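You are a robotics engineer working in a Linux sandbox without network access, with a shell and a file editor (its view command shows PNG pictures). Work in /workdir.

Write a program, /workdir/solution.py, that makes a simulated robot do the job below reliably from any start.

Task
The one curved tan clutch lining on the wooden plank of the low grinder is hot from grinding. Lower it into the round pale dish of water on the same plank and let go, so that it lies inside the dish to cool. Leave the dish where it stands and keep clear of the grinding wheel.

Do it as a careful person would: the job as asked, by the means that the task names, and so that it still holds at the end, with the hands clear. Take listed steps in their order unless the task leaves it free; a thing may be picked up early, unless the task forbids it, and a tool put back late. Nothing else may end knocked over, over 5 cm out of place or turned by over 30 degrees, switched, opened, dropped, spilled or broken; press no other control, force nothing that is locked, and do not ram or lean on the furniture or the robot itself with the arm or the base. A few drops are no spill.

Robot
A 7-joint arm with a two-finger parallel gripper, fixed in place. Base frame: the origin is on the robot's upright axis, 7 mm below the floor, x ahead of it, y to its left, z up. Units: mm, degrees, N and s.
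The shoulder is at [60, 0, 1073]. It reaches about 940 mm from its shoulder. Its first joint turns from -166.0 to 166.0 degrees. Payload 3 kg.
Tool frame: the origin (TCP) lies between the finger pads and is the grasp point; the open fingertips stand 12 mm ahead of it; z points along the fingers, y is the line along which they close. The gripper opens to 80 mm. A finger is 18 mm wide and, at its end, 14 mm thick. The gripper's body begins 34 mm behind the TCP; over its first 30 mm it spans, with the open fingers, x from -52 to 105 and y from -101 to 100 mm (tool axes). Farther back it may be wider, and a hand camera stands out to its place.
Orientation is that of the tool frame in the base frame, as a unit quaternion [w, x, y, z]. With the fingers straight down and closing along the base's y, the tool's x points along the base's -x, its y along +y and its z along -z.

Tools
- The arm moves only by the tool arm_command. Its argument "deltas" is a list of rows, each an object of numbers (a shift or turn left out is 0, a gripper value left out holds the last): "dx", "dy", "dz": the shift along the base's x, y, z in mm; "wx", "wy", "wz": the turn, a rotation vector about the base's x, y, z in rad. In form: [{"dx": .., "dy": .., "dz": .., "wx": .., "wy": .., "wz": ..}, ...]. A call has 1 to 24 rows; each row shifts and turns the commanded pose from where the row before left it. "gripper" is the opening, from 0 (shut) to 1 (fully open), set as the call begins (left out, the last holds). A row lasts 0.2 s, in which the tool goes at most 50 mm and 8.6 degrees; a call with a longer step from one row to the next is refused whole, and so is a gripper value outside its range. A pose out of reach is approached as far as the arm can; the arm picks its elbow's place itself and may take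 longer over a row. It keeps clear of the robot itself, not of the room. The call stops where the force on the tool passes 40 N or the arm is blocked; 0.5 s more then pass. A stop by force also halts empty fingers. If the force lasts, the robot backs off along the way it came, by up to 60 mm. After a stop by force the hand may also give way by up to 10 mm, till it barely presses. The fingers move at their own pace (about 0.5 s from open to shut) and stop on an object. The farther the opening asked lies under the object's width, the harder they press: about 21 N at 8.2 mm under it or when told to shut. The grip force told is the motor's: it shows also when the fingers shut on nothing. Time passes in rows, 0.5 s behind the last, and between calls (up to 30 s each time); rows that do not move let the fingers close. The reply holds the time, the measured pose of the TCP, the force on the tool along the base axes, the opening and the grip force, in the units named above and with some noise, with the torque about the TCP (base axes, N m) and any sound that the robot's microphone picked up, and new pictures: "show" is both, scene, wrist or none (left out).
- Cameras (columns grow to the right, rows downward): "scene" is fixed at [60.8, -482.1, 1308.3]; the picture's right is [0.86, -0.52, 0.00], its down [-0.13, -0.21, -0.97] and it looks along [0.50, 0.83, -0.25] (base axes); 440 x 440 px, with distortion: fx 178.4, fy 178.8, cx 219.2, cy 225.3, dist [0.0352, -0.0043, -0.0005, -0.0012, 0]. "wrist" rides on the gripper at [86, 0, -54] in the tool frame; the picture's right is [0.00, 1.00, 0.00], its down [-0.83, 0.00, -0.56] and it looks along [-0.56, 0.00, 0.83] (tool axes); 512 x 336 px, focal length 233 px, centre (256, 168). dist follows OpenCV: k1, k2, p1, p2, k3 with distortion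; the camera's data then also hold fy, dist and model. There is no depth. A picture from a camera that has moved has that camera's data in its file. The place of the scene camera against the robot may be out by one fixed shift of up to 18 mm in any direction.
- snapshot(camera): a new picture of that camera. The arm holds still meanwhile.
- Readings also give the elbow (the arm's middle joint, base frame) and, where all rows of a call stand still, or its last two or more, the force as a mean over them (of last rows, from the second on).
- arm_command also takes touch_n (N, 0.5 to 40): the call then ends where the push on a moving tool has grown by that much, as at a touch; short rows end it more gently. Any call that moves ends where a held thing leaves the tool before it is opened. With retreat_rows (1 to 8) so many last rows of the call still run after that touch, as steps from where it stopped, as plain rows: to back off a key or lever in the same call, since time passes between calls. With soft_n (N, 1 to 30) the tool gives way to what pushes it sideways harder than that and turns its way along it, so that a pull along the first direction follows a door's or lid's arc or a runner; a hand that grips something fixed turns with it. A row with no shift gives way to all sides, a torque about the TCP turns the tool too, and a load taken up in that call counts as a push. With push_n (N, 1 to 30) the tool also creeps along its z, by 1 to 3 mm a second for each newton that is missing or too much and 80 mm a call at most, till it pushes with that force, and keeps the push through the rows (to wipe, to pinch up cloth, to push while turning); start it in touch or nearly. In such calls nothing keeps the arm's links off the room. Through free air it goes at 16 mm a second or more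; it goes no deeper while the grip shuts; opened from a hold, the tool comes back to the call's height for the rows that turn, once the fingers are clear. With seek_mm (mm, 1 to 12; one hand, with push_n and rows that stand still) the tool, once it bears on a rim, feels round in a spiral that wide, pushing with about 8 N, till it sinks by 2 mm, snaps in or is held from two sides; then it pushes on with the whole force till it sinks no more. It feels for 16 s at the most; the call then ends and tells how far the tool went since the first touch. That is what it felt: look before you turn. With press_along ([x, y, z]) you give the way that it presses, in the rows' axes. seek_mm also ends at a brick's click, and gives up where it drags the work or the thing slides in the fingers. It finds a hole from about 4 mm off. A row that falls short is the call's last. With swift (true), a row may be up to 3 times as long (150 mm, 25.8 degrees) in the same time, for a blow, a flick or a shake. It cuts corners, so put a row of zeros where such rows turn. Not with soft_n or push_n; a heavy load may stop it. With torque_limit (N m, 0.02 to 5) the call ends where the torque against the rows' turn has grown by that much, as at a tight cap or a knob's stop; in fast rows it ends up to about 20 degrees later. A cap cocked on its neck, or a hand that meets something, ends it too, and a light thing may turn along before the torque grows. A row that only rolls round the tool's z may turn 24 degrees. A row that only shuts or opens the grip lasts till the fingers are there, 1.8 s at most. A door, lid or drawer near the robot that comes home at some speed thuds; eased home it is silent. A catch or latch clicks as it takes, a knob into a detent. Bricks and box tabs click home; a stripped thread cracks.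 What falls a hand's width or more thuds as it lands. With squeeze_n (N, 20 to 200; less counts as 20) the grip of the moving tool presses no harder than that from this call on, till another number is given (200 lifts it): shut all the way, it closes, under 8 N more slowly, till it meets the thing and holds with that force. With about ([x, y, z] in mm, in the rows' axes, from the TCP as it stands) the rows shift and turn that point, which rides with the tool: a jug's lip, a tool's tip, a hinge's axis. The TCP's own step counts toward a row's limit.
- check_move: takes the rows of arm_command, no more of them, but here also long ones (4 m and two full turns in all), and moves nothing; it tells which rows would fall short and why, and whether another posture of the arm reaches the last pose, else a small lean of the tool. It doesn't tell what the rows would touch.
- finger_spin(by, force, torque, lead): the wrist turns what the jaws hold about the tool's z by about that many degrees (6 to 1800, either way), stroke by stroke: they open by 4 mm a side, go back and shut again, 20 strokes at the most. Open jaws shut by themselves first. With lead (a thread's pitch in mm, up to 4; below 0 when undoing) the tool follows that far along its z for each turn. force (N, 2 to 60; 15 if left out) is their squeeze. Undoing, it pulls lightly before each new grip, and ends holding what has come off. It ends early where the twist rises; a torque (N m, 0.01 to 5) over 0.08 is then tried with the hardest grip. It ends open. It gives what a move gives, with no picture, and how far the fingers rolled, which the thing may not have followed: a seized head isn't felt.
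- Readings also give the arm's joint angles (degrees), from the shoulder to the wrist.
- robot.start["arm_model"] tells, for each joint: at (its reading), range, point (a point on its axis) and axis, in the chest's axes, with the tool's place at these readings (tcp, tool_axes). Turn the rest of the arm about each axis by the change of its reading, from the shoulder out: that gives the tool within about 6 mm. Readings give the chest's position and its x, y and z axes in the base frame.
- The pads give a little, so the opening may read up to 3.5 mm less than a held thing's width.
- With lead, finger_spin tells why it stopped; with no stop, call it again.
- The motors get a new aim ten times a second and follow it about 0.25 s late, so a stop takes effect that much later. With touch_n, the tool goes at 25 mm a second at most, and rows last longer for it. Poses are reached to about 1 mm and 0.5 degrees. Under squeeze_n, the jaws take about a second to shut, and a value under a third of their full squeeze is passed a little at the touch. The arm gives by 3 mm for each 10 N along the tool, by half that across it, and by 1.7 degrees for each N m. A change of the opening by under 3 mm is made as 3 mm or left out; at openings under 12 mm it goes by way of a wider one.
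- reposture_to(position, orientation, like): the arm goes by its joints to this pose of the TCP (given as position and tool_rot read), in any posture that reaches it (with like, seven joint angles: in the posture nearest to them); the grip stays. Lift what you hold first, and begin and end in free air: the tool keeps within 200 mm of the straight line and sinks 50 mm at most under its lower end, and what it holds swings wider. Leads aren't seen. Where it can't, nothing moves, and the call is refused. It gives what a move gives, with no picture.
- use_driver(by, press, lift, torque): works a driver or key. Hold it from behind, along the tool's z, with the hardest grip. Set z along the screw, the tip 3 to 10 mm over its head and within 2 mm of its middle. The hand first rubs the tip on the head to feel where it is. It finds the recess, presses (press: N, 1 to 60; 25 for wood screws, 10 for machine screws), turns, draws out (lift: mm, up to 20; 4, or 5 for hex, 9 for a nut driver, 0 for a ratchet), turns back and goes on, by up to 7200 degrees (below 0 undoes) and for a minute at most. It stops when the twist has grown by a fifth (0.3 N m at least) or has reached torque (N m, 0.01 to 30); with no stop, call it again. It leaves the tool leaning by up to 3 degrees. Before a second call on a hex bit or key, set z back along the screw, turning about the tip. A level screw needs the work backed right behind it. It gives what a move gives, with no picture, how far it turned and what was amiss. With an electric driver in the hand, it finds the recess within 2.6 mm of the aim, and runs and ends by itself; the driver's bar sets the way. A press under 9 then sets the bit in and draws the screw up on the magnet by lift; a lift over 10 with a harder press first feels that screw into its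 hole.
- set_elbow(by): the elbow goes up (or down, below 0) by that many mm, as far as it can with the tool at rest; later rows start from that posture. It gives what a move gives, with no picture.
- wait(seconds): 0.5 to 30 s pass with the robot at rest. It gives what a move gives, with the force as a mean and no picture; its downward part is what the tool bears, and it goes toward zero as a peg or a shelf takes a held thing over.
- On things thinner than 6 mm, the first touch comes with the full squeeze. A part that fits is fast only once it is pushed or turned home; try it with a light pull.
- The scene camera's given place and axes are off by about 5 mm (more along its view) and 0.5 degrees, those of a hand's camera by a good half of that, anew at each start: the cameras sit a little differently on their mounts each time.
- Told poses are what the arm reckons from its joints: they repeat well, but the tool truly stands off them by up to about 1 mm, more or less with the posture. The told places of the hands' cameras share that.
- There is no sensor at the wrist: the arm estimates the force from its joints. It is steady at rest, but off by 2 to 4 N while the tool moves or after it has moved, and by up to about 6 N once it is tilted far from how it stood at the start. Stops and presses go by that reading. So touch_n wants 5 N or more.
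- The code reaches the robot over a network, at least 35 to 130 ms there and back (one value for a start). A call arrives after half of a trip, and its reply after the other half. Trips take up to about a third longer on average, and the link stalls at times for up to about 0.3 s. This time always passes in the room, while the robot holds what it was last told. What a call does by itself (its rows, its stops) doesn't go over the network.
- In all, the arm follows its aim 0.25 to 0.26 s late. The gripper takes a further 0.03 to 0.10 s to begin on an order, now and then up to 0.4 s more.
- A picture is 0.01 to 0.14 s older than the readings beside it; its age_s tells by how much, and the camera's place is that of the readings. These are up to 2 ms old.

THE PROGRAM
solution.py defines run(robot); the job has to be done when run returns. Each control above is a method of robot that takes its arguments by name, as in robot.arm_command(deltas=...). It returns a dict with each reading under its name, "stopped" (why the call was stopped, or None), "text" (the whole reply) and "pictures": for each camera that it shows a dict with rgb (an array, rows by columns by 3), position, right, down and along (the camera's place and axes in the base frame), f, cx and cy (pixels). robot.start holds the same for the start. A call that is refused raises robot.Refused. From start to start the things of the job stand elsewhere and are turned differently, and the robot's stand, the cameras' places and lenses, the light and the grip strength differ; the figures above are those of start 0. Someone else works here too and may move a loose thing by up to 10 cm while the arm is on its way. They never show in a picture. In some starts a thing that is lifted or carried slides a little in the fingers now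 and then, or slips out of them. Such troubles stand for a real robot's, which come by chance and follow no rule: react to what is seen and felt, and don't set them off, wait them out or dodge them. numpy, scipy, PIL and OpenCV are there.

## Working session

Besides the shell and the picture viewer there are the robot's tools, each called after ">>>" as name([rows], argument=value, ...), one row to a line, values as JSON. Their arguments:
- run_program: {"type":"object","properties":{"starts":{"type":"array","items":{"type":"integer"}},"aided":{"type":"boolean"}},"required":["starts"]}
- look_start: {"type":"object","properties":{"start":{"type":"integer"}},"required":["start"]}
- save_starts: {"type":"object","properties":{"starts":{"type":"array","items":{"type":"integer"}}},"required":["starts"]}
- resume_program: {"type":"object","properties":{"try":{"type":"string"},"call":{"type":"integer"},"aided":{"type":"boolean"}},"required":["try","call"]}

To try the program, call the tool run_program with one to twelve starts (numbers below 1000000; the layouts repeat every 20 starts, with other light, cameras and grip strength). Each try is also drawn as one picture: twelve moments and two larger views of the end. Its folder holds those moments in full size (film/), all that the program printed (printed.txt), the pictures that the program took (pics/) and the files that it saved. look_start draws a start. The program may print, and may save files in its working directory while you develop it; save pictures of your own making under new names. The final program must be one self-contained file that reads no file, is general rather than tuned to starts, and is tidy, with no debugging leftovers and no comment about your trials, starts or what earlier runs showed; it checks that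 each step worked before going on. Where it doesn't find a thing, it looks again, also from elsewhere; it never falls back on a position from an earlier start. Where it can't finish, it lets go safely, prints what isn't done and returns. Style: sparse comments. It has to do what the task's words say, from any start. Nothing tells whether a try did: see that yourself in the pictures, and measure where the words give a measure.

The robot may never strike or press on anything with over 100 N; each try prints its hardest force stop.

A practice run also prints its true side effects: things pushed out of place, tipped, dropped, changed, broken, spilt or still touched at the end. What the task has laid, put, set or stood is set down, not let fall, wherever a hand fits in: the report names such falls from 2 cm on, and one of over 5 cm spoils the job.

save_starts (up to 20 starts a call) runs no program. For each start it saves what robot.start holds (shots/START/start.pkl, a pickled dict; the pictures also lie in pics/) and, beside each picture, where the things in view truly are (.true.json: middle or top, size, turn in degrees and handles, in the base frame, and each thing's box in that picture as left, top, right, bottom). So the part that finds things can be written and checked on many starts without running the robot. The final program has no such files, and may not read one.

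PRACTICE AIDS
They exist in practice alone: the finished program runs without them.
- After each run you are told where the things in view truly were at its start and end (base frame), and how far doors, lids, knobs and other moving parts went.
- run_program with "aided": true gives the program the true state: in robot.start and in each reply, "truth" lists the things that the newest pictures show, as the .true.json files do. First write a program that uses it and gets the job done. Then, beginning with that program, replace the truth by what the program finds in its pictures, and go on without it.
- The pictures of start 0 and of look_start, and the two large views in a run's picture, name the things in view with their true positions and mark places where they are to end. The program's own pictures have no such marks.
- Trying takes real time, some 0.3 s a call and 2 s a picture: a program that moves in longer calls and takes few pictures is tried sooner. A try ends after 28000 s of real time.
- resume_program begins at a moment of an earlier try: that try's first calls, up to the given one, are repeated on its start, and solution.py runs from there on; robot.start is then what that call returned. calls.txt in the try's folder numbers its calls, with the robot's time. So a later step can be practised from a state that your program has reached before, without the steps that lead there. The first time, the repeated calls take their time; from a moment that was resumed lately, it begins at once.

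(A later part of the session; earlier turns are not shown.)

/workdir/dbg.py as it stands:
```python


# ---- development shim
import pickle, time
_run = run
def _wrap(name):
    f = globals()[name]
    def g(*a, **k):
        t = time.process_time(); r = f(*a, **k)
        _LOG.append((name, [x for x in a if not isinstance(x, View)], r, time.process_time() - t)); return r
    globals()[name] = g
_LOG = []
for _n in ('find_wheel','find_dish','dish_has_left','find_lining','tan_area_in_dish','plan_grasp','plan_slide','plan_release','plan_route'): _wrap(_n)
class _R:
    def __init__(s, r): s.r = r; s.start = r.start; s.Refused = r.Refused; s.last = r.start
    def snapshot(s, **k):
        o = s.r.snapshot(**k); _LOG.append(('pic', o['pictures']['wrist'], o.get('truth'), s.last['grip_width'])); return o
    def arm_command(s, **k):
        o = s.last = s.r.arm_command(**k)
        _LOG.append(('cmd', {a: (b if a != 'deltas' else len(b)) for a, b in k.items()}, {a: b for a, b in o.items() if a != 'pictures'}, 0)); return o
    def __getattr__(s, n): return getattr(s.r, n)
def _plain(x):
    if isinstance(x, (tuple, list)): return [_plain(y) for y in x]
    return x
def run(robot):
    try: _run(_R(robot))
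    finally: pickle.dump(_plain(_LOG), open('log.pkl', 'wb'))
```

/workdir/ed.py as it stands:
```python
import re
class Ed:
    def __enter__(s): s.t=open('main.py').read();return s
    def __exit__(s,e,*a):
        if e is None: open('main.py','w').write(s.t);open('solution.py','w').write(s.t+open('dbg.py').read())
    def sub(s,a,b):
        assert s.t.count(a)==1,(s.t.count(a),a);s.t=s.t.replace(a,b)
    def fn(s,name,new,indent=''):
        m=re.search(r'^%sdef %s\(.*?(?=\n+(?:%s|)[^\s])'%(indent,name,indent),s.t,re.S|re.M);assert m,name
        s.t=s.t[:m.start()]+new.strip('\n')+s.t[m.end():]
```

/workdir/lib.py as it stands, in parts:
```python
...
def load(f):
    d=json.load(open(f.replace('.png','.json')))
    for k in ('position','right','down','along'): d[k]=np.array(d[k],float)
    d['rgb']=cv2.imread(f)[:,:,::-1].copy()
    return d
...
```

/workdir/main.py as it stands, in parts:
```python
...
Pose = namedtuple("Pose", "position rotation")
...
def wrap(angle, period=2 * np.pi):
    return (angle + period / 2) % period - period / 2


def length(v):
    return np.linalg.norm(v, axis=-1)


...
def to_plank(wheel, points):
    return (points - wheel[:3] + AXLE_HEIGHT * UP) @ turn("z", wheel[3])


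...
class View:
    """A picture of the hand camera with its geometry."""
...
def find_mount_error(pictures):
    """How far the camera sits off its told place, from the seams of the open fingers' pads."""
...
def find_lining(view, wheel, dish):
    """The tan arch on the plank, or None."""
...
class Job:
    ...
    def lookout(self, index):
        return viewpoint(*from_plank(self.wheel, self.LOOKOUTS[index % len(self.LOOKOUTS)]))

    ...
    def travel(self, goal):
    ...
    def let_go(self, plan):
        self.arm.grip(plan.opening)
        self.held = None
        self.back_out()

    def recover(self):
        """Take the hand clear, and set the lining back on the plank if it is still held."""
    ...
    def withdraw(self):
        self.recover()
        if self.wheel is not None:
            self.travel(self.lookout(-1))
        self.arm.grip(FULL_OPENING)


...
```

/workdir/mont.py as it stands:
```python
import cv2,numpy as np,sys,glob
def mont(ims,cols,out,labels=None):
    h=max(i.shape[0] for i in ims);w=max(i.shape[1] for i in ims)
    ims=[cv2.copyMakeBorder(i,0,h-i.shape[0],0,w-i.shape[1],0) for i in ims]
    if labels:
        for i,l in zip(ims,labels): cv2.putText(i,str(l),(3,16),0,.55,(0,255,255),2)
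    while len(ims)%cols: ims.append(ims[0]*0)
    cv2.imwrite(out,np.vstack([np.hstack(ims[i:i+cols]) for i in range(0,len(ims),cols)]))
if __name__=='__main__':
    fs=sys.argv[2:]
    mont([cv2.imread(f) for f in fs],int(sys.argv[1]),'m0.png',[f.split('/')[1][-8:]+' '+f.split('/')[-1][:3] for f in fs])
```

View /workdir/m0.png

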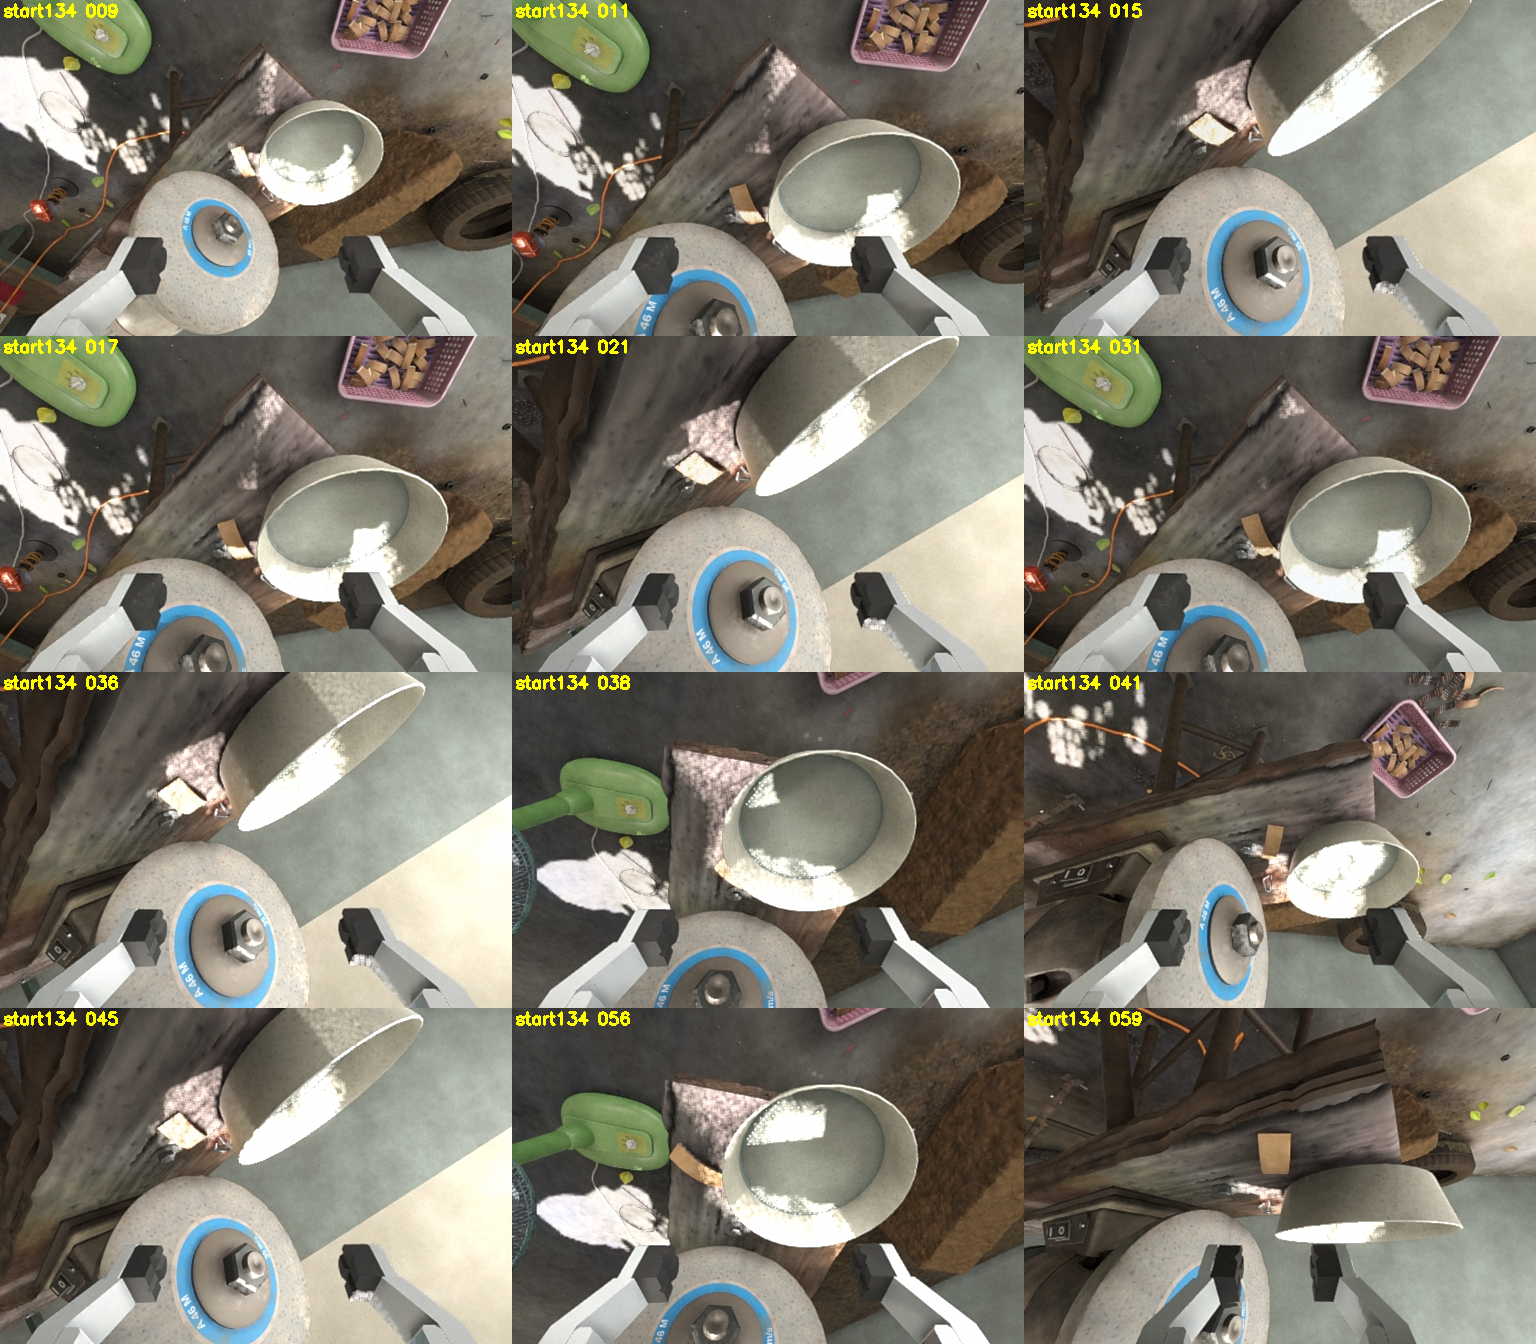

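```bash
cd /workdir && python -c "
import pickle,glob,numpy as np
for f in ['runs/015_start120','runs/012_start100','runs/015_start130','runs/014_start114']:
  L=pickle.load(open(f+'/log.pkl','rb'))
  c=[x for x in L if x[0]=='cmd']
  print(f)
  for x in c:
    r=x[2]; print(r['time'], x[1], r.get('joint angles') , r['elbow'], [l[50:] for l in r['text'].split('\n') if 'reach' in l])
"; ls; ls runs | cut -c1-3 | uniq -c
```

```text
runs/015_start120
1.6 {'deltas': 4} [-2.9, -7.1, 3.8, 164.5, 4.3, 3.1, -3.0] [103.0, 3.0, 1397.0] []
4.7 {'deltas': 10} [14.6, 39.0, 20.6, 110.2, -30.6, 34.0, 81.0] [302.9, 93.1, 1270.1] []
7.2 {'deltas': 7} [-12.6, 34.9, 30.9, 126.7, -43.5, 21.8, 21.6] [301.9, -10.9, 1291.8] []
14.7 {'deltas': 8} [36.1, 59.0, -15.4, 104.7, 149.7, 30.7, -100.1] [324.9, 166.3, 1168.0] []
16.1 {'deltas': 2, 'gripper': 0.0} [36.1, 59.0, -15.5, 104.7, 149.8, 30.8, -100.1] [324.9, 166.3, 1168.0] []
19.8 {'deltas': 15, 'touch_n': 7} [35.7, 71.8, -14.6, 87.2, 148.7, 26.5, -96.1] [336.0, 173.0, 1096.1] []
22.2 {'deltas': 9, 'touch_n': 5} [35.6, 73.4, -14.5, 84.6, 148.8, 25.3, -95.3] [337.2, 173.0, 1086.9] []
23.6 {'deltas': 8, 'touch_n': 5} [35.6, 73.3, -14.5, 84.6, 148.7, 25.4, -95.2] [337.2, 173.0, 1086.9] []
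28.5 {'deltas': 22, 'push_n': 6, 'press_along': [0, 0, -1]} [41.8, 66.7, -15.8, 102.1, 160.6, 33.8, -104.3] [314.9, 198.0, 1125.2] []
29.3 {'deltas': 1} [42.0, 66.0, -15.8, 102.8, 160.7, 33.8, -104.4] [313.1, 198.0, 1128.9] []
31.1 {'deltas': 6} [43.2, 53.8, -17.7, 120.0, 159.1, 38.9, -106.5] [297.0, 187.9, 1196.1] []
33.2 {'deltas': 8} [57.2, 34.2, -29.7, 126.4, 45.5, 22.7, -40.7] [222.7, 177.0, 1294.1] []
36.0 {'deltas': 9} [49.1, 61.0, -20.8, 106.1, 72.1, 20.9, 5.3] [288.1, 218.0, 1159.2] []
37.2 {'deltas': 2, 'gripper': 0.3875} [49.1, 61.0, -20.7, 106.1, 72.1, 20.9, 5.2] [288.1, 218.0, 1159.2] []
40.3 {'deltas': 12, 'touch_n': 7} [46.2, 69.8, -17.8, 97.5, 72.9, 19.2, 5.6] [302.1, 216.0, 1107.8] []
42.7 {'deltas': 9, 'touch_n': 5} [46.7, 71.5, -18.5, 95.9, 73.3, 20.4, 5.8] [301.0, 217.9, 1099.1] []
44.0 {'deltas': 3, 'touch_n': 5} [46.7, 71.4, -18.5, 95.9, 73.2, 20.4, 5.9] [301.0, 217.9, 1099.1] []
45.1 {'deltas': 2, 'gripper': 0.0} [46.7, 71.4, -18.5, 95.9, 73.2, 20.3, 5.8] [302.0, 218.1, 1099.0] []
46.7 {'deltas': 5} [48.7, 60.8, -20.5, 106.2, 71.1, 21.2, 5.9] [288.9, 216.8, 1159.9] []
49.6 {'deltas': 8} [57.8, 76.0, -32.4, 77.4, 51.5, 41.1, 43.9] [270.0, 250.1, 1082.0] []
52.6 {'deltas': 11, 'touch_n': 7} [54.4, 84.0, -30.3, 68.4, 50.6, 40.5, 45.8] [281.0, 237.0, 1034.8] []
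54.8 {'deltas': 8, 'touch_n': 5} [53.8, 85.3, -30.1, 66.8, 50.4, 40.5, 46.2] [283.2, 234.1, 1028.2] []
56.0 {'deltas': 2, 'gripper': 0.425} [53.8, 85.5, -30.1, 66.6, 50.5, 40.5, 46.7] [283.0, 234.0, 1027.1] []
57.5 {'deltas': 5} [57.7, 76.4, -32.6, 76.6, 51.0, 42.1, 44.2] [271.0, 250.0, 1080.0] []
59.4 {'deltas': 6} [76.7, 47.8, -42.6, 109.2, 44.7, 39.0, 33.6] [178.0, 254.9, 1240.0] []
60.6 {'deltas': 2, 'gripper': 1.0} [76.7, 47.9, -42.6, 109.1, 44.6, 39.0, 33.8] [178.0, 254.9, 1240.0] []
runs/012_start100
2.3 {'deltas': 6} [-5.9, -7.0, 7.4, 164.5, 6.6, 3.3, -4.8] [103.1, 6.1, 1397.1] []
6.0 {'deltas': 10} [11.0, 39.5, 24.4, 109.8, -33.5, 35.6, 82.6] [308.0, 83.0, 1269.1] []
9.0 {'deltas': 7} [-15.2, 34.8, 33.8, 126.8, -45.0, 23.2, 23.1] [301.0, -18.1, 1292.9] []
15.8 {'deltas': 8} [35.9, 57.9, -14.8, 105.0, 151.3, 28.9, -102.1] [322.9, 164.8, 1173.0] []
17.2 {'deltas': 2, 'gripper': 0.0} [35.9, 57.9, -14.8, 105.0, 151.3, 28.9, -102.1] [322.9, 164.8, 1173.0] []
21.0 {'deltas': 15, 'touch_n': 7} [34.7, 70.5, -13.4, 87.4, 148.8, 24.4, -96.8] [338.1, 169.0, 1102.9] []
23.4 {'deltas': 9, 'touch_n': 5} [35.2, 72.2, -13.8, 85.1, 149.8, 23.9, -97.2] [337.1, 171.1, 1094.0] []
24.8 {'deltas': 8, 'touch_n': 5} [35.2, 72.1, -13.8, 85.2, 149.7, 23.9, -97.0] [337.1, 171.9, 1093.9] []
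29.6 {'deltas': 21, 'push_n': 6, 'press_along': [0, 0, -1]} [42.1, 65.5, -15.8, 102.9, 162.4, 33.0, -106.2] [313.0, 198.1, 1132.1] []
30.4 {'deltas': 1} [42.2, 65.0, -15.7, 103.4, 161.9, 32.5, -105.8] [312.1, 197.8, 1135.0] []
32.1 {'deltas': 6} [43.7, 52.6, -17.5, 120.3, 161.1, 37.3, -107.8] [292.9, 188.0, 1202.0] []
34.3 {'deltas': 8} [56.5, 32.8, -29.5, 127.0, 42.4, 23.1, -38.7] [222.1, 171.1, 1300.0] []
37.3 {'deltas': 9} [48.9, 58.9, -20.5, 107.8, 70.1, 20.6, 6.9] [286.0, 215.0, 1170.0] []
38.5 {'deltas': 2, 'gripper': 0.3875} [48.9, 58.9, -20.5, 107.8, 70.1, 20.6, 6.8] [286.0, 215.0, 1170.0] []
41.9 {'deltas': 13, 'touch_n': 7} [46.5, 68.7, -18.0, 98.6, 72.4, 19.4, 5.5] [301.0, 217.1, 1115.1] []
44.5 {'deltas': 9, 'touch_n': 5} [46.3, 70.1, -17.8, 97.1, 72.2, 19.3, 6.5] [301.9, 216.8, 1107.1] []
45.7 {'deltas': 2, 'gripper': 0.0} [46.3, 70.0, -17.8, 97.1, 72.2, 19.3, 6.5] [301.9, 216.8, 1107.1] []
47.3 {'deltas': 5} [48.4, 58.5, -20.1, 108.1, 69.7, 20.4, 6.3] [286.8, 213.1, 1171.9] []
50.3 {'deltas': 8} [57.4, 74.1, -32.0, 78.4, 49.6, 42.1, 44.2] [271.1, 248.0, 1092.0] []
53.5 {'deltas': 12, 'touch_n': 7} [54.1, 82.5, -29.5, 69.8, 49.2, 40.3, 46.0] [282.1, 237.9, 1043.0] []
55.8 {'deltas': 8, 'touch_n': 5} [53.7, 83.7, -29.3, 68.3, 49.1, 40.2, 46.5] [283.0, 235.9, 1035.9] []
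57.0 {'deltas': 2, 'gripper': 0.425} [53.7, 83.7, -29.4, 68.3, 49.1, 40.3, 47.0] [283.0, 235.9, 1035.9] []
58.6 {'deltas': 5} [57.8, 74.0, -32.2, 78.8, 50.1, 42.1, 43.9] [270.1, 250.0, 1093.1] []
60.4 {'deltas': 6} [76.0, 46.0, -41.7, 110.0, 42.2, 38.2, 35.0] [179.0, 249.1, 1247.8] []
61.8 {'deltas': 2, 'gripper': 1.0} [76.0, 46.1, -41.7, 109.9, 42.1, 38.4, 35.1] [179.0, 249.1, 1247.8] []
runs/015_start130
2.2 {'deltas': 8} [17.6, -7.3, -21.9, 164.1, -17.1, 3.4, 11.9] [103.0, -18.9, 1396.0] []
6.5 {'deltas': 11} [34.1, 39.6, 0.1, 102.9, -6.5, 35.7, 64.8] [279.1, 149.1, 1264.0] []
9.6 {'deltas': 7} [8.4, 31.0, 13.1, 122.9, -15.7, 21.1, 3.5] [287.1, 52.1, 1301.9] []
15.7 {'deltas': 7} [20.3, 63.9, 0.2, 109.9, 2.8, -29.7, 30.1] [360.2, 110.9, 1138.0] []
17.2 {'deltas': 2, 'gripper': 0.0} [20.3, 63.9, 0.2, 109.9, 2.8, -29.7, 30.0] [360.2, 110.9, 1138.0] []
20.6 {'deltas': 13, 'touch_n': 7} [20.7, 74.8, -0.3, 94.6, 3.4, -24.7, 29.7] [366.0, 114.8, 1076.2] []
22.8 {'deltas': 8, 'touch_n': 5} [20.7, 76.3, -0.3, 92.3, 3.4, -24.0, 29.7] [365.9, 115.0, 1068.1] []
24.6 {'deltas': 8, 'touch_n': 5} [20.7, 76.6, -0.3, 91.9, 3.5, -23.8, 29.7] [366.0, 115.0, 1065.9] []
28.9 {'deltas': 20, 'push_n': 6, 'press_along': [0, 0, -1]} [25.3, 73.0, 0.2, 104.7, 8.0, -33.1, 30.0] [355.3, 140.1, 1086.9] ['w 19 (row 19: joint 6 at its end (1 is at the shoulder); short by 0.0 mm and 0.0 degrees)']
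29.7 {'deltas': 1} [30.5, 72.2, -6.4, 105.9, 1.7, -32.7, 41.5] [345.9, 157.0, 1091.0] []
30.5 {'deltas': 5} [30.5, 71.8, -6.3, 106.4, 1.7, -32.8, 41.3] [344.8, 157.1, 1094.2] ['w 1 (row 1: joint 6 at its end (1 is at the shoulder); short by 11.0 mm and 0.0 degrees)']
32.5 {'deltas': 7} [0.2, 31.7, 20.4, 122.9, -24.0, 22.5, 7.2] [292.1, 30.1, 1301.0] []
35.1 {'deltas': 8} [14.4, 56.7, 6.4, 106.2, -5.4, 13.2, 51.9] [356.8, 85.8, 1177.9] []
36.3 {'deltas': 2, 'gripper': 0.3875} [14.4, 56.7, 6.4, 106.3, -5.4, 13.1, 51.9] [356.8, 85.8, 1177.9] []
39.6 {'deltas': 12, 'touch_n': 7} [15.2, 65.7, 5.9, 98.8, -5.3, 11.4, 51.1] [367.8, 92.0, 1127.9] []
42.0 {'deltas': 9, 'touch_n': 5} [15.7, 67.2, 5.5, 97.7, -5.4, 10.8, 51.2] [369.0, 95.0, 1119.9] []
43.4 {'deltas': 3, 'touch_n': 5} [15.7, 67.4, 5.5, 97.4, -5.4, 10.8, 51.1] [368.9, 95.0, 1118.1] []
44.6 {'deltas': 2, 'gripper': 0.0} [15.7, 67.4, 5.5, 97.4, -5.4, 10.7, 51.1] [368.9, 95.0, 1118.1] []
46.2 {'deltas': 5} [14.7, 56.5, 6.1, 106.7, -4.8, 12.5, 50.8] [357.4, 87.1, 1179.0] []
49.1 {'deltas': 8} [28.4, 71.5, 3.7, 70.1, -5.4, 38.7, 56.2] [344.0, 160.2, 1095.2] []
52.1 {'deltas': 11, 'touch_n': 7} [29.3, 80.6, 3.1, 60.9, -5.3, 38.6, 56.4] [341.1, 163.1, 1043.2] []
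54.5 {'deltas': 9, 'touch_n': 5} [29.1, 82.4, 3.4, 58.6, -5.1, 39.2, 56.0] [341.0, 162.1, 1032.8] []
55.6 {'deltas': 2, 'gripper': 0.425} [29.1, 82.4, 3.4, 58.6, -5.1, 39.2, 56.0] [341.0, 162.1, 1032.8] []
57.2 {'deltas': 5} [28.6, 71.6, 3.4, 70.0, -4.9, 38.5, 56.1] [343.9, 161.0, 1095.0] []
59.8 {'deltas': 6} [33.1, 37.7, 1.3, 105.1, -8.2, 35.1, 65.6] [276.3, 142.9, 1273.1] []
61.2 {'deltas': 2, 'gripper': 1.0} [33.1, 37.7, 1.3, 105.1, -8.2, 35.1, 65.6] [276.1, 142.7, 1272.1] []
runs/014_start114
2.4 {'deltas': 5} [-3.2, -6.9, 4.1, 164.4, 3.7, 3.0, -2.6] [103.9, 2.9, 1397.0] []
5.7 {'deltas': 8} [8.4, 33.2, 17.7, 119.7, -28.4, 29.0, 81.5] [293.1, 59.9, 1294.1] []
8.0 {'deltas': 7} [-18.7, 28.0, 27.2, 135.9, -39.2, 16.4, 20.2] [274.0, -33.0, 1317.9] []
13.6 {'deltas': 7} [-55.8, 91.3, 39.6, 110.3, -78.7, -14.1, 12.1] [280.0, -229.9, 1002.1] []
14.5 {'deltas': 2, 'gripper': 0.9982372416967724} [-55.8, 91.3, 39.6, 110.3, -78.7, -14.1, 12.1] [280.0, -229.9, 1002.1] []
20.1 {'deltas': 19, 'touch_n': 7} [-32.5, 96.8, 33.0, 81.8, -95.9, -23.1, 45.6] [342.0, -125.9, 967.1] []
22.8 {'deltas': 10, 'touch_n': 5} [-30.4, 97.2, 32.4, 79.4, -96.0, -23.8, 47.5] [345.2, -116.1, 964.0] []
27.0 {'deltas': 18, 'push_n': 6, 'press_along': [0, 0, -1]} [-41.2, 95.6, 30.8, 99.0, -76.5, -26.0, 16.2] [319.1, -170.9, 971.9] []
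27.9 {'deltas': 1} [-41.1, 94.1, 30.7, 100.9, -74.7, -25.7, 15.9] [321.1, -171.9, 979.0] []
29.8 {'deltas': 7} [-57.2, 85.1, 31.0, 117.6, -80.4, -22.6, 12.5] [269.0, -247.1, 1029.0] []
31.9 {'deltas': 7} [-11.4, 26.2, 20.7, 137.2, -32.0, 13.6, 15.4] [270.0, -12.2, 1322.3] []
36.2 {'deltas': 7} [-57.8, 91.4, 41.8, 115.4, -60.7, -12.5, -6.9] [274.1, -237.1, 1004.0] []
37.2 {'deltas': 2, 'gripper': 0.9979667768473061} [-57.8, 91.5, 41.8, 115.4, -60.7, -12.7, -6.9] [274.3, -237.2, 1002.9] []
41.3 {'deltas': 20, 'touch_n': 7} [-46.8, 98.9, 42.9, 102.5, -56.9, -13.2, -7.6] [308.1, -182.0, 964.9] ['w 17 (row 17: joint 2 at its end (1 is at the shoulder); short by 6.0 mm and 0.0 degrees)']
47.3 {'deltas': 24, 'touch_n': 5} [-31.8, 97.0, 32.8, 82.0, -93.2, -23.7, 43.4] [343.1, -122.9, 965.9] []
49.3 {'deltas': 5, 'touch_n': 5} [-30.5, 97.2, 32.3, 80.3, -93.7, -24.2, 45.1] [344.9, -116.9, 964.1] []
53.8 {'deltas': 19, 'push_n': 6, 'press_along': [0, 0, -1]} [-37.1, 91.0, 27.6, 102.5, -70.9, -30.4, 16.2] [334.1, -158.9, 994.1] []
54.5 {'deltas': 1} [-38.2, 90.7, 28.3, 103.8, -70.6, -29.6, 15.3] [332.1, -163.9, 996.8] []
56.6 {'deltas': 7} [-58.6, 83.3, 31.7, 122.3, -73.7, -22.6, 5.6] [265.0, -252.0, 1040.0] []
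58.5 {'deltas': 7} [-10.4, 26.1, 20.1, 137.1, -30.1, 13.5, 14.1] [270.2, -9.9, 1323.2] []
60.6 {'deltas': 5} [-17.9, 64.3, 14.6, 124.7, -28.2, -32.4, -28.3] [369.9, -77.9, 1138.1] []
62.0 {'deltas': 2, 'gripper': 0.3875} [-18.0, 64.3, 14.6, 124.8, -28.1, -32.5, -28.2] [369.9, -79.1, 1138.1] []
65.9 {'deltas': 16, 'touch_n': 7} [-14.1, 76.5, 15.6, 109.2, -26.6, -29.4, -28.5] [380.9, -58.1, 1070.0] []
68.2 {'deltas': 9, 'touch_n': 5} [-13.9, 77.8, 15.7, 107.6, -26.7, -29.0, -28.6] [381.1, -55.9, 1061.9] []
69.3 {'deltas': 3, 'touch_n': 5} [-13.8, 77.8, 15.7, 107.6, -26.6, -29.1, -28.6] [382.0, -55.9, 1061.9] []
70.5 {'deltas': 2, 'gripper': 0.0} [-13.8, 77.8, 15.7, 107.6, -26.6, -29.1, -28.6] [382.0, -55.9, 1061.9] []
72.2 {'deltas': 6} [-18.1, 64.4, 14.5, 124.8, -28.8, -32.9, -27.8] [369.9, -79.9, 1136.7] []
75.4 {'deltas': 9} [22.0, 57.3, 4.3, 114.9, 9.8, -12.4, -14.3] [345.0, 122.3, 1175.0] []
78.5 {'deltas': 12, 'touch_n': 7} [21.7, 66.9, 4.5, 107.1, 8.8, -14.3, -14.3] [358.1, 125.0, 1121.2] []
80.9 {'deltas': 9, 'touch_n': 5} [22.1, 68.2, 4.2, 105.9, 8.9, -13.8, -14.2] [358.0, 126.9, 1114.0] []
82.0 {'deltas': 2, 'gripper': 0.425} [22.1, 68.2, 4.2, 105.9, 8.9, -13.8, -14.2] [358.0, 126.9, 1114.0] []
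83.6 {'deltas': 5} [22.1, 57.0, 4.1, 115.0, 9.3, -11.7, -13.9] [345.1, 122.0, 1176.1] []
85.8 {'deltas': 8} [60.4, 36.1, -30.9, 120.2, 28.0, 29.1, 44.6] [217.0, 191.1, 1287.1] []
86.9 {'deltas': 2, 'gripper': 1.0} [60.3, 36.1, -30.9, 120.2, 28.0, 29.2, 44.6] [216.8, 191.0, 1286.1] []
dbg.py
drop.py
e1.py
e2.py
e3.py
e4.py
e5.py
e6.py
ed.py
lib.py
m0.png
m1.png
main.py
mont.py
p_arm.py
p_base.py
p_collect.py
p_exp.py
p_plan.py
pics
runs
shots
show.py
solution.py
start0
t1.py
t10.py
t11.py
t12.py
t13.py
t14.py
t15.py
t16.py
t17.py
t18.py
t19.py
t2.py
t20.py
t21.py
t22.py
t23.py
t3.py
t4.py
t5.py
t6.py
t7.py
t8.py
t9.py
      1 002
      1 004
     12 005
      6 007
      3 008
     12 009
     12 010
     12 011
     12 012
     12 013
     12 014
     12 015
```

```bash
cd /workdir && cat t19.py | head -60; python -c "
import cv2,numpy as np
from mont import mont
ims=[]
for n,(x,y) in (('009',(241,160)),('011',(232,202)),('015',(187,128)),('036',(183,124)),('041',(250,168)),('056',(183,158))):
    im=cv2.imread(f'runs/015_start134/pics/{n}_wrist.png')
    print(n,im[y-3:y+4,x-3:x+4].reshape(-1,3).mean(0)[::-1], im[y-33:y-26,x+13:x+20].reshape(-1,3).mean(0)[::-1])
    ims.append(cv2.resize(im[y-50:y+50,x-50:x+50],None,fx=4,fy=4,interpolation=cv2.INTER_NEAREST))
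mont(ims,3,'m0.png')
"
```

```text
import sys,pickle,glob
from main import *
from mont import mont
ims=[]
for f in sys.argv[1:]:
    log=pickle.load(open(f+'/log.pkl','rb'));P=[e for e in log if e[0]=='pic']
    for e in P[:4]: print(find_mount_error(e[1]),e[3],e[1]['f'])
    for e in P[:1]+P[3:4]:
        me=find_mount_error(e[1]);v=View(e[1],me,80)
        im=cv2.resize(cv2.cvtColor(np.array(e[1]['rgb']),cv2.COLOR_RGB2BGR),None,fx=5,fy=5,interpolation=cv2.INTER_CUBIC)
        for s in (1,-1):
            for seam in PAD_SEAMS*[1,s,1]:
                for p in v.project_hand(np.linspace(*seam,12),me): cv2.circle(im,tuple(int(round(x*5+2)) for x in p),1,(0,0,255),-1)
        ims.append(im[230*5:320*5,105*5:425*5])
mont(ims,1,'m0.png')
009 [254.7755102  254.59183673 253.75510204] [83.63265306 73.59183673 68.14285714]
011 [139.3877551  106.81632653  73.06122449] [92.2244898  80.67346939 74.14285714]
015 [239.10204082 233.44897959 215.97959184] [211.93877551 189.6122449  181.75510204]
036 [253.28571429 252.48979592 233.30612245] [249.59183673 236.6122449  226.57142857]
041 [146.97959184 113.2244898   78.53061224] [98.3877551  89.14285714 81.28571429]
056 [174.26530612 137.10204082  96.67346939] [120.73469388 109.7755102  103.71428571]
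```

View /workdir/m0.png

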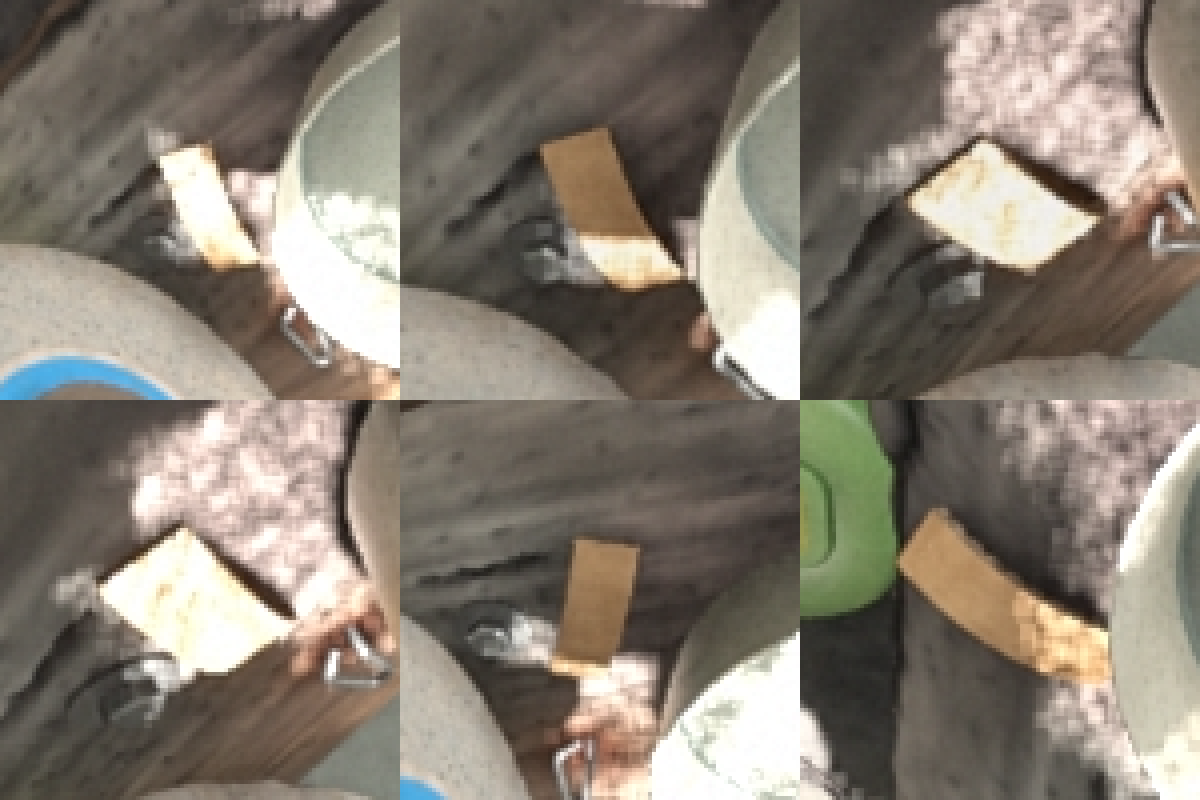

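```bash
cd /workdir && cp main.py main_v1.py && cat > t24.py <<'EOF'
import sys,pickle,glob,importlib
import numpy as np
import main_v1 as A
import main as B
from multiprocessing import Pool
def job(f):
    log=pickle.load(open(f,'rb'));out=[]
    P=[e for e in log if e[0]=='pic']
    if not P: return out
    me=A.find_mount_error([e[1] for e in P[:3]])
    pic=None;k=0
    for e in log:
        if e[0]=='pic': pic=e;k+=1
        if e[0]=='find_lining':
            w,d=e[1][:2]
            if np.shape(d)!=(3,): continue
            a=A.find_lining(A.View(pic[1],me,pic[3]),w,d); b=B.find_lining(B.View(pic[1],me,pic[3]),w,d)
            out.append((f,k,a and tuple(a),b and tuple(b),w))
    return out
if __name__=='__main__':
    fs=sorted(glob.glob('runs/01*/log.pkl')+glob.glob('runs/009*/log.pkl'))
    R=sum(Pool(8).map(job,fs),[])
    print(len(R), 'none old',sum(r[2] is None for r in R),'new',sum(r[3] is None for r in R))
    for f,k,a,b,w in R:
        s=lambda x: 'None' if x is None else f"{A.to_plank(w,x[0])[:2].round(1)} {np.degrees(A.wrap(x[1]-w[3],np.pi)):.0f} {x[2]:.2f}"
        if a is None or b is None or A.length(a[0]-b[0])>1.5 or abs(a[2]-b[2])>0.04 or b[2]<0.62: print(f[5:-8],k,s(a),'|',s(b))
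EOF
python - <<'EOF'
from ed import Ed
with Ed() as e:
    e.sub("""        self.free = np.zeros_like(self.grey)
""","""        self.glare = np.clip((green - 220) / 25, 0, 1)
        self.free = np.zeros_like(self.grey)
""")
    e.sub("""    tanned = np.clip((tan - 0.08)""","""    tan += view.glare * np.maximum(0.3 - tan, 0)  # sunlight bleaches the lining to white
    tanned = np.clip((tan - 0.08)""")
EOF
nproc; time python t24.py
```

```text
2
453 none old 184 new 178
009_start0 9 None | None
009_start1 7 None | None
009_start10 5 [-53.7 -58.8] -20 0.78 | [-53.3 -58.7] -21 0.83
009_start10 7 [-53.7 -58.8] -20 0.68 | [-52.9 -59.1] -22 0.82
009_start10 9 [-53.7 -59. ] -20 0.71 | [-53.2 -59.2] -21 0.77
009_start10 11 [-53.7 -59. ] -20 0.64 | [-52.4 -59.2] -21 0.84
009_start10 13 [-53.7 -58.8] -20 0.71 | [-52.8 -59. ] -22 0.80
009_start10 17 [-54.3 -58.6] -20 0.62 | [-53. -59.] -21 0.85
009_start10 19 [-53.4 -59.1] -20 0.71 | [-52.8 -59.2] -22 0.80
009_start10 21 [-53.8 -58.4] -20 0.65 | [-52.9 -58.9] -21 0.83
009_start10 23 [-53.7 -59. ] -20 0.72 | [-52.9 -59.3] -21 0.81
009_start12 7 None | None
009_start14 8 [-26.2  11.9] 54 0.61 | [-26.2  11.9] 54 0.61
009_start14 9 [-35.  10.] 58 0.60 | [-35.  10.] 58 0.60
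009_start14 10 [-32.5   9.1] 56 0.60 | [-32.5   9.1] 56 0.60
009_start14 13 None | None
009_start15 7 None | None
009_start17 5 None | [-99. -36.] -85 0.83
009_start17 6 [-99.5 -35.8] -84 0.72 | [-99.5 -35.5] -84 0.78
009_start17 10 None | None
009_start19 9 None | None
009_start2 7 None | None
009_start3 9 None | None
009_start7 9 None | None
009_start9 9 None | None
010_start10 7 [-53.7 -58.6] -20 0.68 | [-52.8 -59. ] -21 0.84
010_start10 11 [-53.7 -58.8] -20 0.67 | [-52.9 -59. ] -22 0.84
010_start10 13 [-53.7 -58.8] -20 0.71 | [-52.9 -59. ] -22 0.81
010_start10 17 [-53.7 -59. ] -21 0.66 | [-52.9 -59.2] -21 0.84
010_start10 19 [-53.7 -58.8] -20 0.71 | [-52.9 -59. ] -22 0.81
010_start10 21 [-53.7 -58.8] -20 0.65 | [-52.5 -59.2] -21 0.83
010_start10 23 [-53.7 -59.2] -20 0.71 | [-53. -59.] -21 0.80
010_start11 7 None | None
010_start13 7 None | None
010_start14 13 None | None
010_start16 7 None | None
010_start18 5 [-141.2  -43.8] -44 0.53 | [-141.2  -44.1] -43 0.82
010_start18 7 None | None
010_start4 7 None | None
010_start5 7 None | None
010_start5 9 None | None
010_start5 10 None | None
010_start5 11 None | None
010_start5 12 None | None
010_start5 13 None | None
010_start5 14 None | None
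010_start5 15 None | None
010_start5 16 None | None
010_start5 17 None | None
010_start5 18 None | None
010_start5 19 None | None
010_start5 20 None | None
010_start5 21 None | None
010_start5 22 None | None
010_start5 23 None | None
010_start5 24 None | None
010_start5 25 None | None
010_start5 26 None | None
010_start5 27 None | None
010_start5 28 None | None
010_start5 29 None | None
010_start5 30 None | None
010_start5 31 None | None
010_start5 32 None | None
010_start5 33 None | None
010_start5 34 None | None
010_start5 35 None | None
010_start5 36 None | None
010_start5 37 None | None
010_start5 38 None | None
010_start5 39 None | None
010_start5 40 None | None
010_start5 41 None | None
010_start5 42 None | None
010_start5 43 None | None
010_start5 44 None | None
010_start5 45 None | None
010_start5 46 None | None
010_start5 47 None | None
010_start5 48 None | None
010_start5 49 None | None
010_start5 50 None | None
010_start5 51 None | None
010_start5 52 None | None
010_start5 53 None | None
010_start5 54 None | None
010_start5 55 None | None
010_start5 56 None | None
010_start54 15 None | None
010_start56 7 None | None
010_start6 5 [-120.5  -22.1] 3 0.60 | [-119.7  -21.9] 2 0.64
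010_start6 6 [-120.5  -21.6] 1 0.66 | [-120.7  -21.7] 1 0.81
010_start6 7 None | None
010_start8 7 None | None
011_start10 5 [-53.6 -59.1] -20 0.78 | [-53.3 -58.8] -22 0.82
011_start10 6 None | [-53.1 -60.5] -21 0.54
011_start10 7 [-53.8 -59.7] -20 0.66 | [-53.3 -60.1] -20 0.88
011_start10 9 [-125.2  -51.4] -20 0.60 | [-125.4  -51.3] -20 0.93
011_start25 5 [-140.7   -7.6] -65 0.76 | [-140.7   -7.6] -65 0.82
011_start27 7 [-128.2  -26.6] -19 0.54 | [-127.9  -26.1] -20 0.58
011_start30 6 [-51.9 -57.4] -15 0.54 | [-51.9 -57.4] -15 0.54
012_start100 7 [-127.9  -48. ] -27 0.82 | [-128.1  -47.8] -28 0.86
012_start103 5 [-67.6 -50.9] -5 0.67 | [-67.4 -51.2] -5 0.79
012_start103 7 [-127.4  -61.1] -2 0.54 | [-127.6  -59.9] -4 0.90
012_start104 5 [-126.7  -32.7] -82 0.85 | [-126.8  -33.2] -82 0.89
012_start107 6 [-127.7    6.3] -18 0.51 | [-127.7    6.3] -18 0.52
012_start107 7 [-128.8  -22.8] -18 0.54 | [-128.5  -22.6] -19 0.57
012_start108 5 [-77.9 -41. ] 81 0.53 | [-77.8 -41.2] 81 0.55
012_start109 7 [-140.7  -33.8] -73 0.83 | [-140.9  -33.8] -73 0.87
012_start111 6 [-136.   -27.3] -82 0.78 | [-136.   -27.3] -82 0.83
013_start1 7 None | None
013_start1 8 None | None
013_start1 9 None | None
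013_start1 10 None | None
013_start1 11 None | None
013_start1 12 None | None
013_start1 13 None | None
013_start1 14 None | None
013_start1 15 None | None
013_start1 16 None | None
013_start1 17 None | None
013_start1 18 None | None
013_start12 7 None | None
013_start12 8 None | None
013_start12 9 None | None
013_start12 10 None | None
013_start12 11 None | None
013_start12 12 None | None
013_start12 13 None | None
013_start12 14 None | None
013_start12 15 None | None
013_start12 16 None | None
013_start12 17 None | None
013_start12 18 None | None
013_start18 5 [-141.   -44.7] -44 0.54 | [-141.   -44.8] -43 0.82
013_start18 7 None | None
013_start18 8 None | None
013_start18 9 None | None
013_start18 10 None | None
013_start18 11 None | None
013_start18 12 None | None
013_start18 13 None | None
013_start18 14 None | None
013_start18 15 None | None
013_start18 16 None | None
013_start18 17 None | None
013_start18 18 None | None
013_start18 19 None | None
013_start18 20 None | None
013_start18 21 None | None
013_start18 22 None | None
013_start18 23 None | None
013_start24 7 None | None
013_start24 8 None | None
013_start24 9 None | None
013_start24 10 None | None
013_start24 11 None | None
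013_start24 12 None | None
013_start24 13 None | None
013_start24 14 None | None
013_start24 15 None | None
013_start24 16 None | None
013_start24 17 None | None
013_start24 18 None | None
013_start4 7 None | None
013_start4 8 None | None
013_start4 9 None | None
013_start4 10 None | None
013_start4 11 None | None
013_start4 12 None | None
013_start4 13 None | None
013_start4 14 None | None
013_start4 15 None | None
013_start4 16 None | None
013_start4 17 None | None
013_start4 18 None | None
013_start5 7 None | None
013_start5 8 None | None
013_start5 9 None | None
013_start5 10 None | None
013_start5 11 None | None
013_start5 12 None | None
013_start5 13 None | None
013_start5 14 None | None
013_start5 15 None | None
013_start5 16 None | None
013_start5 17 None | None
013_start5 18 None | None
013_start6 6 [-120.9  -21. ] 1 0.67 | [-121.3  -21.1] 1 0.81
013_start6 7 None | None
013_start6 8 None | None
013_start6 9 None | None
013_start6 10 None | None
013_start6 11 None | None
013_start6 12 None | None
013_start6 13 None | None
013_start6 14 None | None
013_start6 15 None | None
013_start6 16 None | None
013_start6 17 None | None
013_start6 18 None | None
013_start6 19 None | None
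013_start6 20 None | None
013_start6 21 None | None
013_start6 22 None | None
013_start6 23 None | None
013_start8 7 None | None
013_start8 8 None | None
013_start8 9 None | None
013_start8 10 None | None
013_start8 11 None | None
013_start8 12 None | None
013_start8 13 None | None
013_start8 14 None | None
013_start8 15 None | None
013_start8 16 None | None
013_start8 17 None | None
013_start8 18 None | None
014_start117 7 [-146.4  -40.5] -85 0.67 | [-145.9  -40.4] -85 0.88
014_start118 5 [-140.7  -45.2] -43 0.79 | [-140.7  -45.2] -43 0.87
014_start118 6 [-140.8  -46.2] -43 0.72 | [-141.2  -46.3] -43 0.84
015_start120 7 [-127.7  -48.6] -27 0.85 | [-127.9  -48.6] -27 0.93
015_start123 7 [-125.4  -61.7] -4 0.84 | [-125.9  -61.8] -3 0.92
015_start126 5 [-121.2  -21.6] 1 0.71 | [-120.8  -21.5] 2 0.75
015_start129 7 [-140.2  -30. ] -74 0.54 | [-140.5  -30.6] -74 0.77
015_start129 8 [-141.  -29.] -72 0.75 | [-140.8  -29.4] -73 0.79
015_start130 5 [-53.1 -58.2] -20 0.72 | [-52.2 -58.5] -21 0.80
015_start130 7 [-124.9  -52.5] -21 0.62 | [-124.6  -52.1] -22 0.90
015_start134 5 None | [-27.   12.3] 56 0.69
015_start134 6 [-29.4  12.5] 58 0.57 | [-28.9  12.3] 57 0.67
015_start134 7 None | None
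015_start134 8 [-30.   12.4] 59 0.53 | [-30.   11.7] 57 0.70
015_start134 9 None | [-29.8  11.5] 61 0.55
015_start134 11 None | [-36.9   6. ] 56 0.71
015_start134 12 None | None
015_start134 14 None | [-39.    3.2] 56 0.70
real	0m57.563s
user	1m50.643s
sys	0m2.087s
```

```bash
cd /workdir && python - <<'EOF'
from ed import Ed
with Ed() as e:
    e.sub('''    def rows(self, poses, step):
''','''    @property
    def wrist_turned_over(self):
        return abs(self.reading["joint angles"][4]) > 90

    def rows(self, poses, step):
''')
    e.sub('''    def grip(self, opening):
''','''    def unwind(self):
        """Take up a posture like the first one; the hand swings about, so this needs free air."""
        with suppress(self.robot.Refused):
            self.reading = self.robot.reposture_to(position=self.reading["position"],
                                                   orientation=self.reading["tool_rot"],
                                                   like=self.robot.start["joint angles"])

    def grip(self, opening):
''')
    e.sub("self.wheel = self.dish = self.grasp = self.held = self.way_out = self.doubted = None",
          "self.wheel = self.dish = self.grasp = self.held = self.way_out = self.doubted = self.overlook = None")
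    e.sub('''            route = []
            self.wheel = find_wheel''','''            route, self.overlook = [], self.arm.pose
            self.wheel = find_wheel''')
    e.sub('''            self.let_go(self.grasp)
        self.held = None
''','''            self.let_go(self.grasp)
        self.held = None
        if self.wheel is not None and self.arm.wrist_turned_over:
            with suppress(Setback):
                self.travel(self.overlook)
                self.arm.unwind()
''')
    e.sub('''"""Take the hand clear, and set the lining back on the plank if it is still held."""''',
          '''"""Take the hand clear, set the lining back on the plank if it is still held, and unwind the wrist."""''')
    e.sub('''            self.travel(self.lookout(-1))
        self.arm.grip''','''            self.travel(self.overlook)
        self.arm.grip''')
EOF
python - <<'EOF'
import pickle,numpy as np
L=pickle.load(open('runs/015_start134/log.pkl','rb'))
w=[e[1][0] for e in L if e[0]=='find_dish'][0]; d=[e[2] for e in L if e[0]=='find_dish'][-1]
r=[e[2] for e in L if e[0]=='cmd'][0]
open('solution.py','w').write(open('main.py').read()+f'''

def run(robot):
    job = Job(robot)
    job.arm.reading = robot.wait(seconds=0.5)
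    robot.start["joint angles"] = [18.2, 1.1, 0.2, 142.8, 0.0, 36.1, 18.4]
    job.wheel = np.array({w.tolist()}); job.dish = np.array({d.tolist()})
    job.overlook = Pose(np.array({r["position"]}), Rotation.from_quat(np.roll({r["tool_rot"]}, -1)).as_matrix())
    print(job.arm.reading["text"])
    job.travel(job.overlook)
    print(job.arm.reading["text"])
    job.recover()
    print(job.arm.reading["text"])
    job.travel(job.lookout(-1))
    print(job.arm.reading["text"])
    job.withdraw()
    print(job.arm.reading["text"])
''')
EOF
```

```text
(no output)
```

>>> resume_program(try="015_start134", call=60)

```text
start 134: the program ran to its end; ended at 127 s after 9 calls; force stops 0; side effects: none; picture: runs/016_start134/film.png
truly, at the start (base frame, mm): clutch lining middle [688.0, 166.0, 552.0], turned -138.0 degrees; water dish middle [617.0, 249.0, 570.0], turned -142.0 degrees
truly, at the end (base frame, mm): clutch lining middle [609.0, 239.0, 556.0], turned -162.0 degrees; water dish middle [617.0, 249.0, 570.0], turned -142.0 degrees
truly, parts that move: low grinder wheel turns from 0 (shut) to 360 (open) degrees: -0 at the start, -0 to -0 on the way, -0 at the end
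time: 112.8
position: [596.5, 249.8, 695.4]
tool_rot: [0.101, 0.036, 0.994, 0.009]
contact_force: [-0.4, -1.7, -1.6]
mean force: [-0.44, -1.7, -1.53]
wrist_torque: [0.27, -0.14, 0.06]
grip_width: 80.0
grasp_force: 0.1
joint angles: [25.6, 63.3, 4.1, 74.6, 164.2, -32.4, -136.0]
elbow: [345.0, 143.9, 1141.1]
chest position: [-0.0, -0.0, 1073.2]
chest axes: [[1.0, 0.0, 0.0], [0.0, 1.0, 0.0], [0.0, 0.0, 1.0]]
time: 115.6
position: [477.1, -1.3, 907.6]
tool_rot: [0.168, 0.001, 0.986, -0.001]
contact_force: [-2.4, -1.4, -1.0]
wrist_torque: [0.26, -0.39, -0.02]
grip_width: 80.0
grasp_force: 0.0
joint angles: [-38.7, 9.8, 45.3, 134.3, 155.3, -21.2, -153.2]
elbow: [182.9, -24.0, 1374.9]
joints allow a turn about the tool's z of: [280.0, -100.0]
chest position: [-0.2, 0.1, 1073.2]
chest axes: [[1.0, -0.0001, 0.0001], [0.0001, 1.0, -0.0002], [-0.0001, 0.0002, 1.0]]
time: 121.3
position: [478.1, -1.2, 907.5]
tool_rot: [0.167, 0.001, 0.986, 0.001]
contact_force: [-2.3, -2.7, -0.9]
wrist_torque: [0.34, -0.26, 0.01]
grip_width: 80.0
grasp_force: 0.1
joint angles: [19.4, -7.4, -24.2, 163.9, -18.5, 3.9, 13.2]
elbow: [103.1, -21.0, 1396.1]
chest position: [-0.1, -0.0, 1073.2]
chest axes: [[1.0, 0.0, 0.0001], [0.0, 1.0, 0.0], [-0.0001, 0.0, 1.0]]
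time: 123.7
position: [575.5, 263.1, 798.3]
tool_rot: [0.034, 0.294, 0.955, -0.013]
contact_force: [-0.3, 0.3, -1.8]
wrist_torque: [-0.06, -0.09, 0.08]
grip_width: 80.0
grasp_force: 0.1
joint angles: [32.8, 30.7, -5.2, 121.5, -2.8, 26.3, 65.2]
elbow: [259.0, 120.0, 1303.0]
joints allow a turn about the tool's z of: [90.0, -310.0]
chest position: [-0.1, -0.0, 1073.2]
chest axes: [[1.0, 0.0001, 0.0001], [-0.0001, 1.0, 0.0], [-0.0001, 0.0, 1.0]]
time: 127.3
position: [477.7, -0.6, 907.3]
tool_rot: [0.169, 0.002, 0.986, -0.001]
contact_force: [-0.6, -1.3, -0.6]
mean force: [-0.64, -1.32, -0.55]
wrist_torque: [0.21, -0.22, -0.04]
grip_width: 80.0
grasp_force: 0.0
joint angles: [18.6, -7.2, -23.7, 164.0, -21.0, 3.4, 15.5]
elbow: [103.9, -20.1, 1396.2]
joints allow a turn about the tool's z of: [170.0, -260.0]
chest position: [-0.0, -0.0, 1073.2]
chest axes: [[1.0, 0.0, 0.0], [0.0, 1.0, 0.0], [0.0, 0.0, 1.0]]
```

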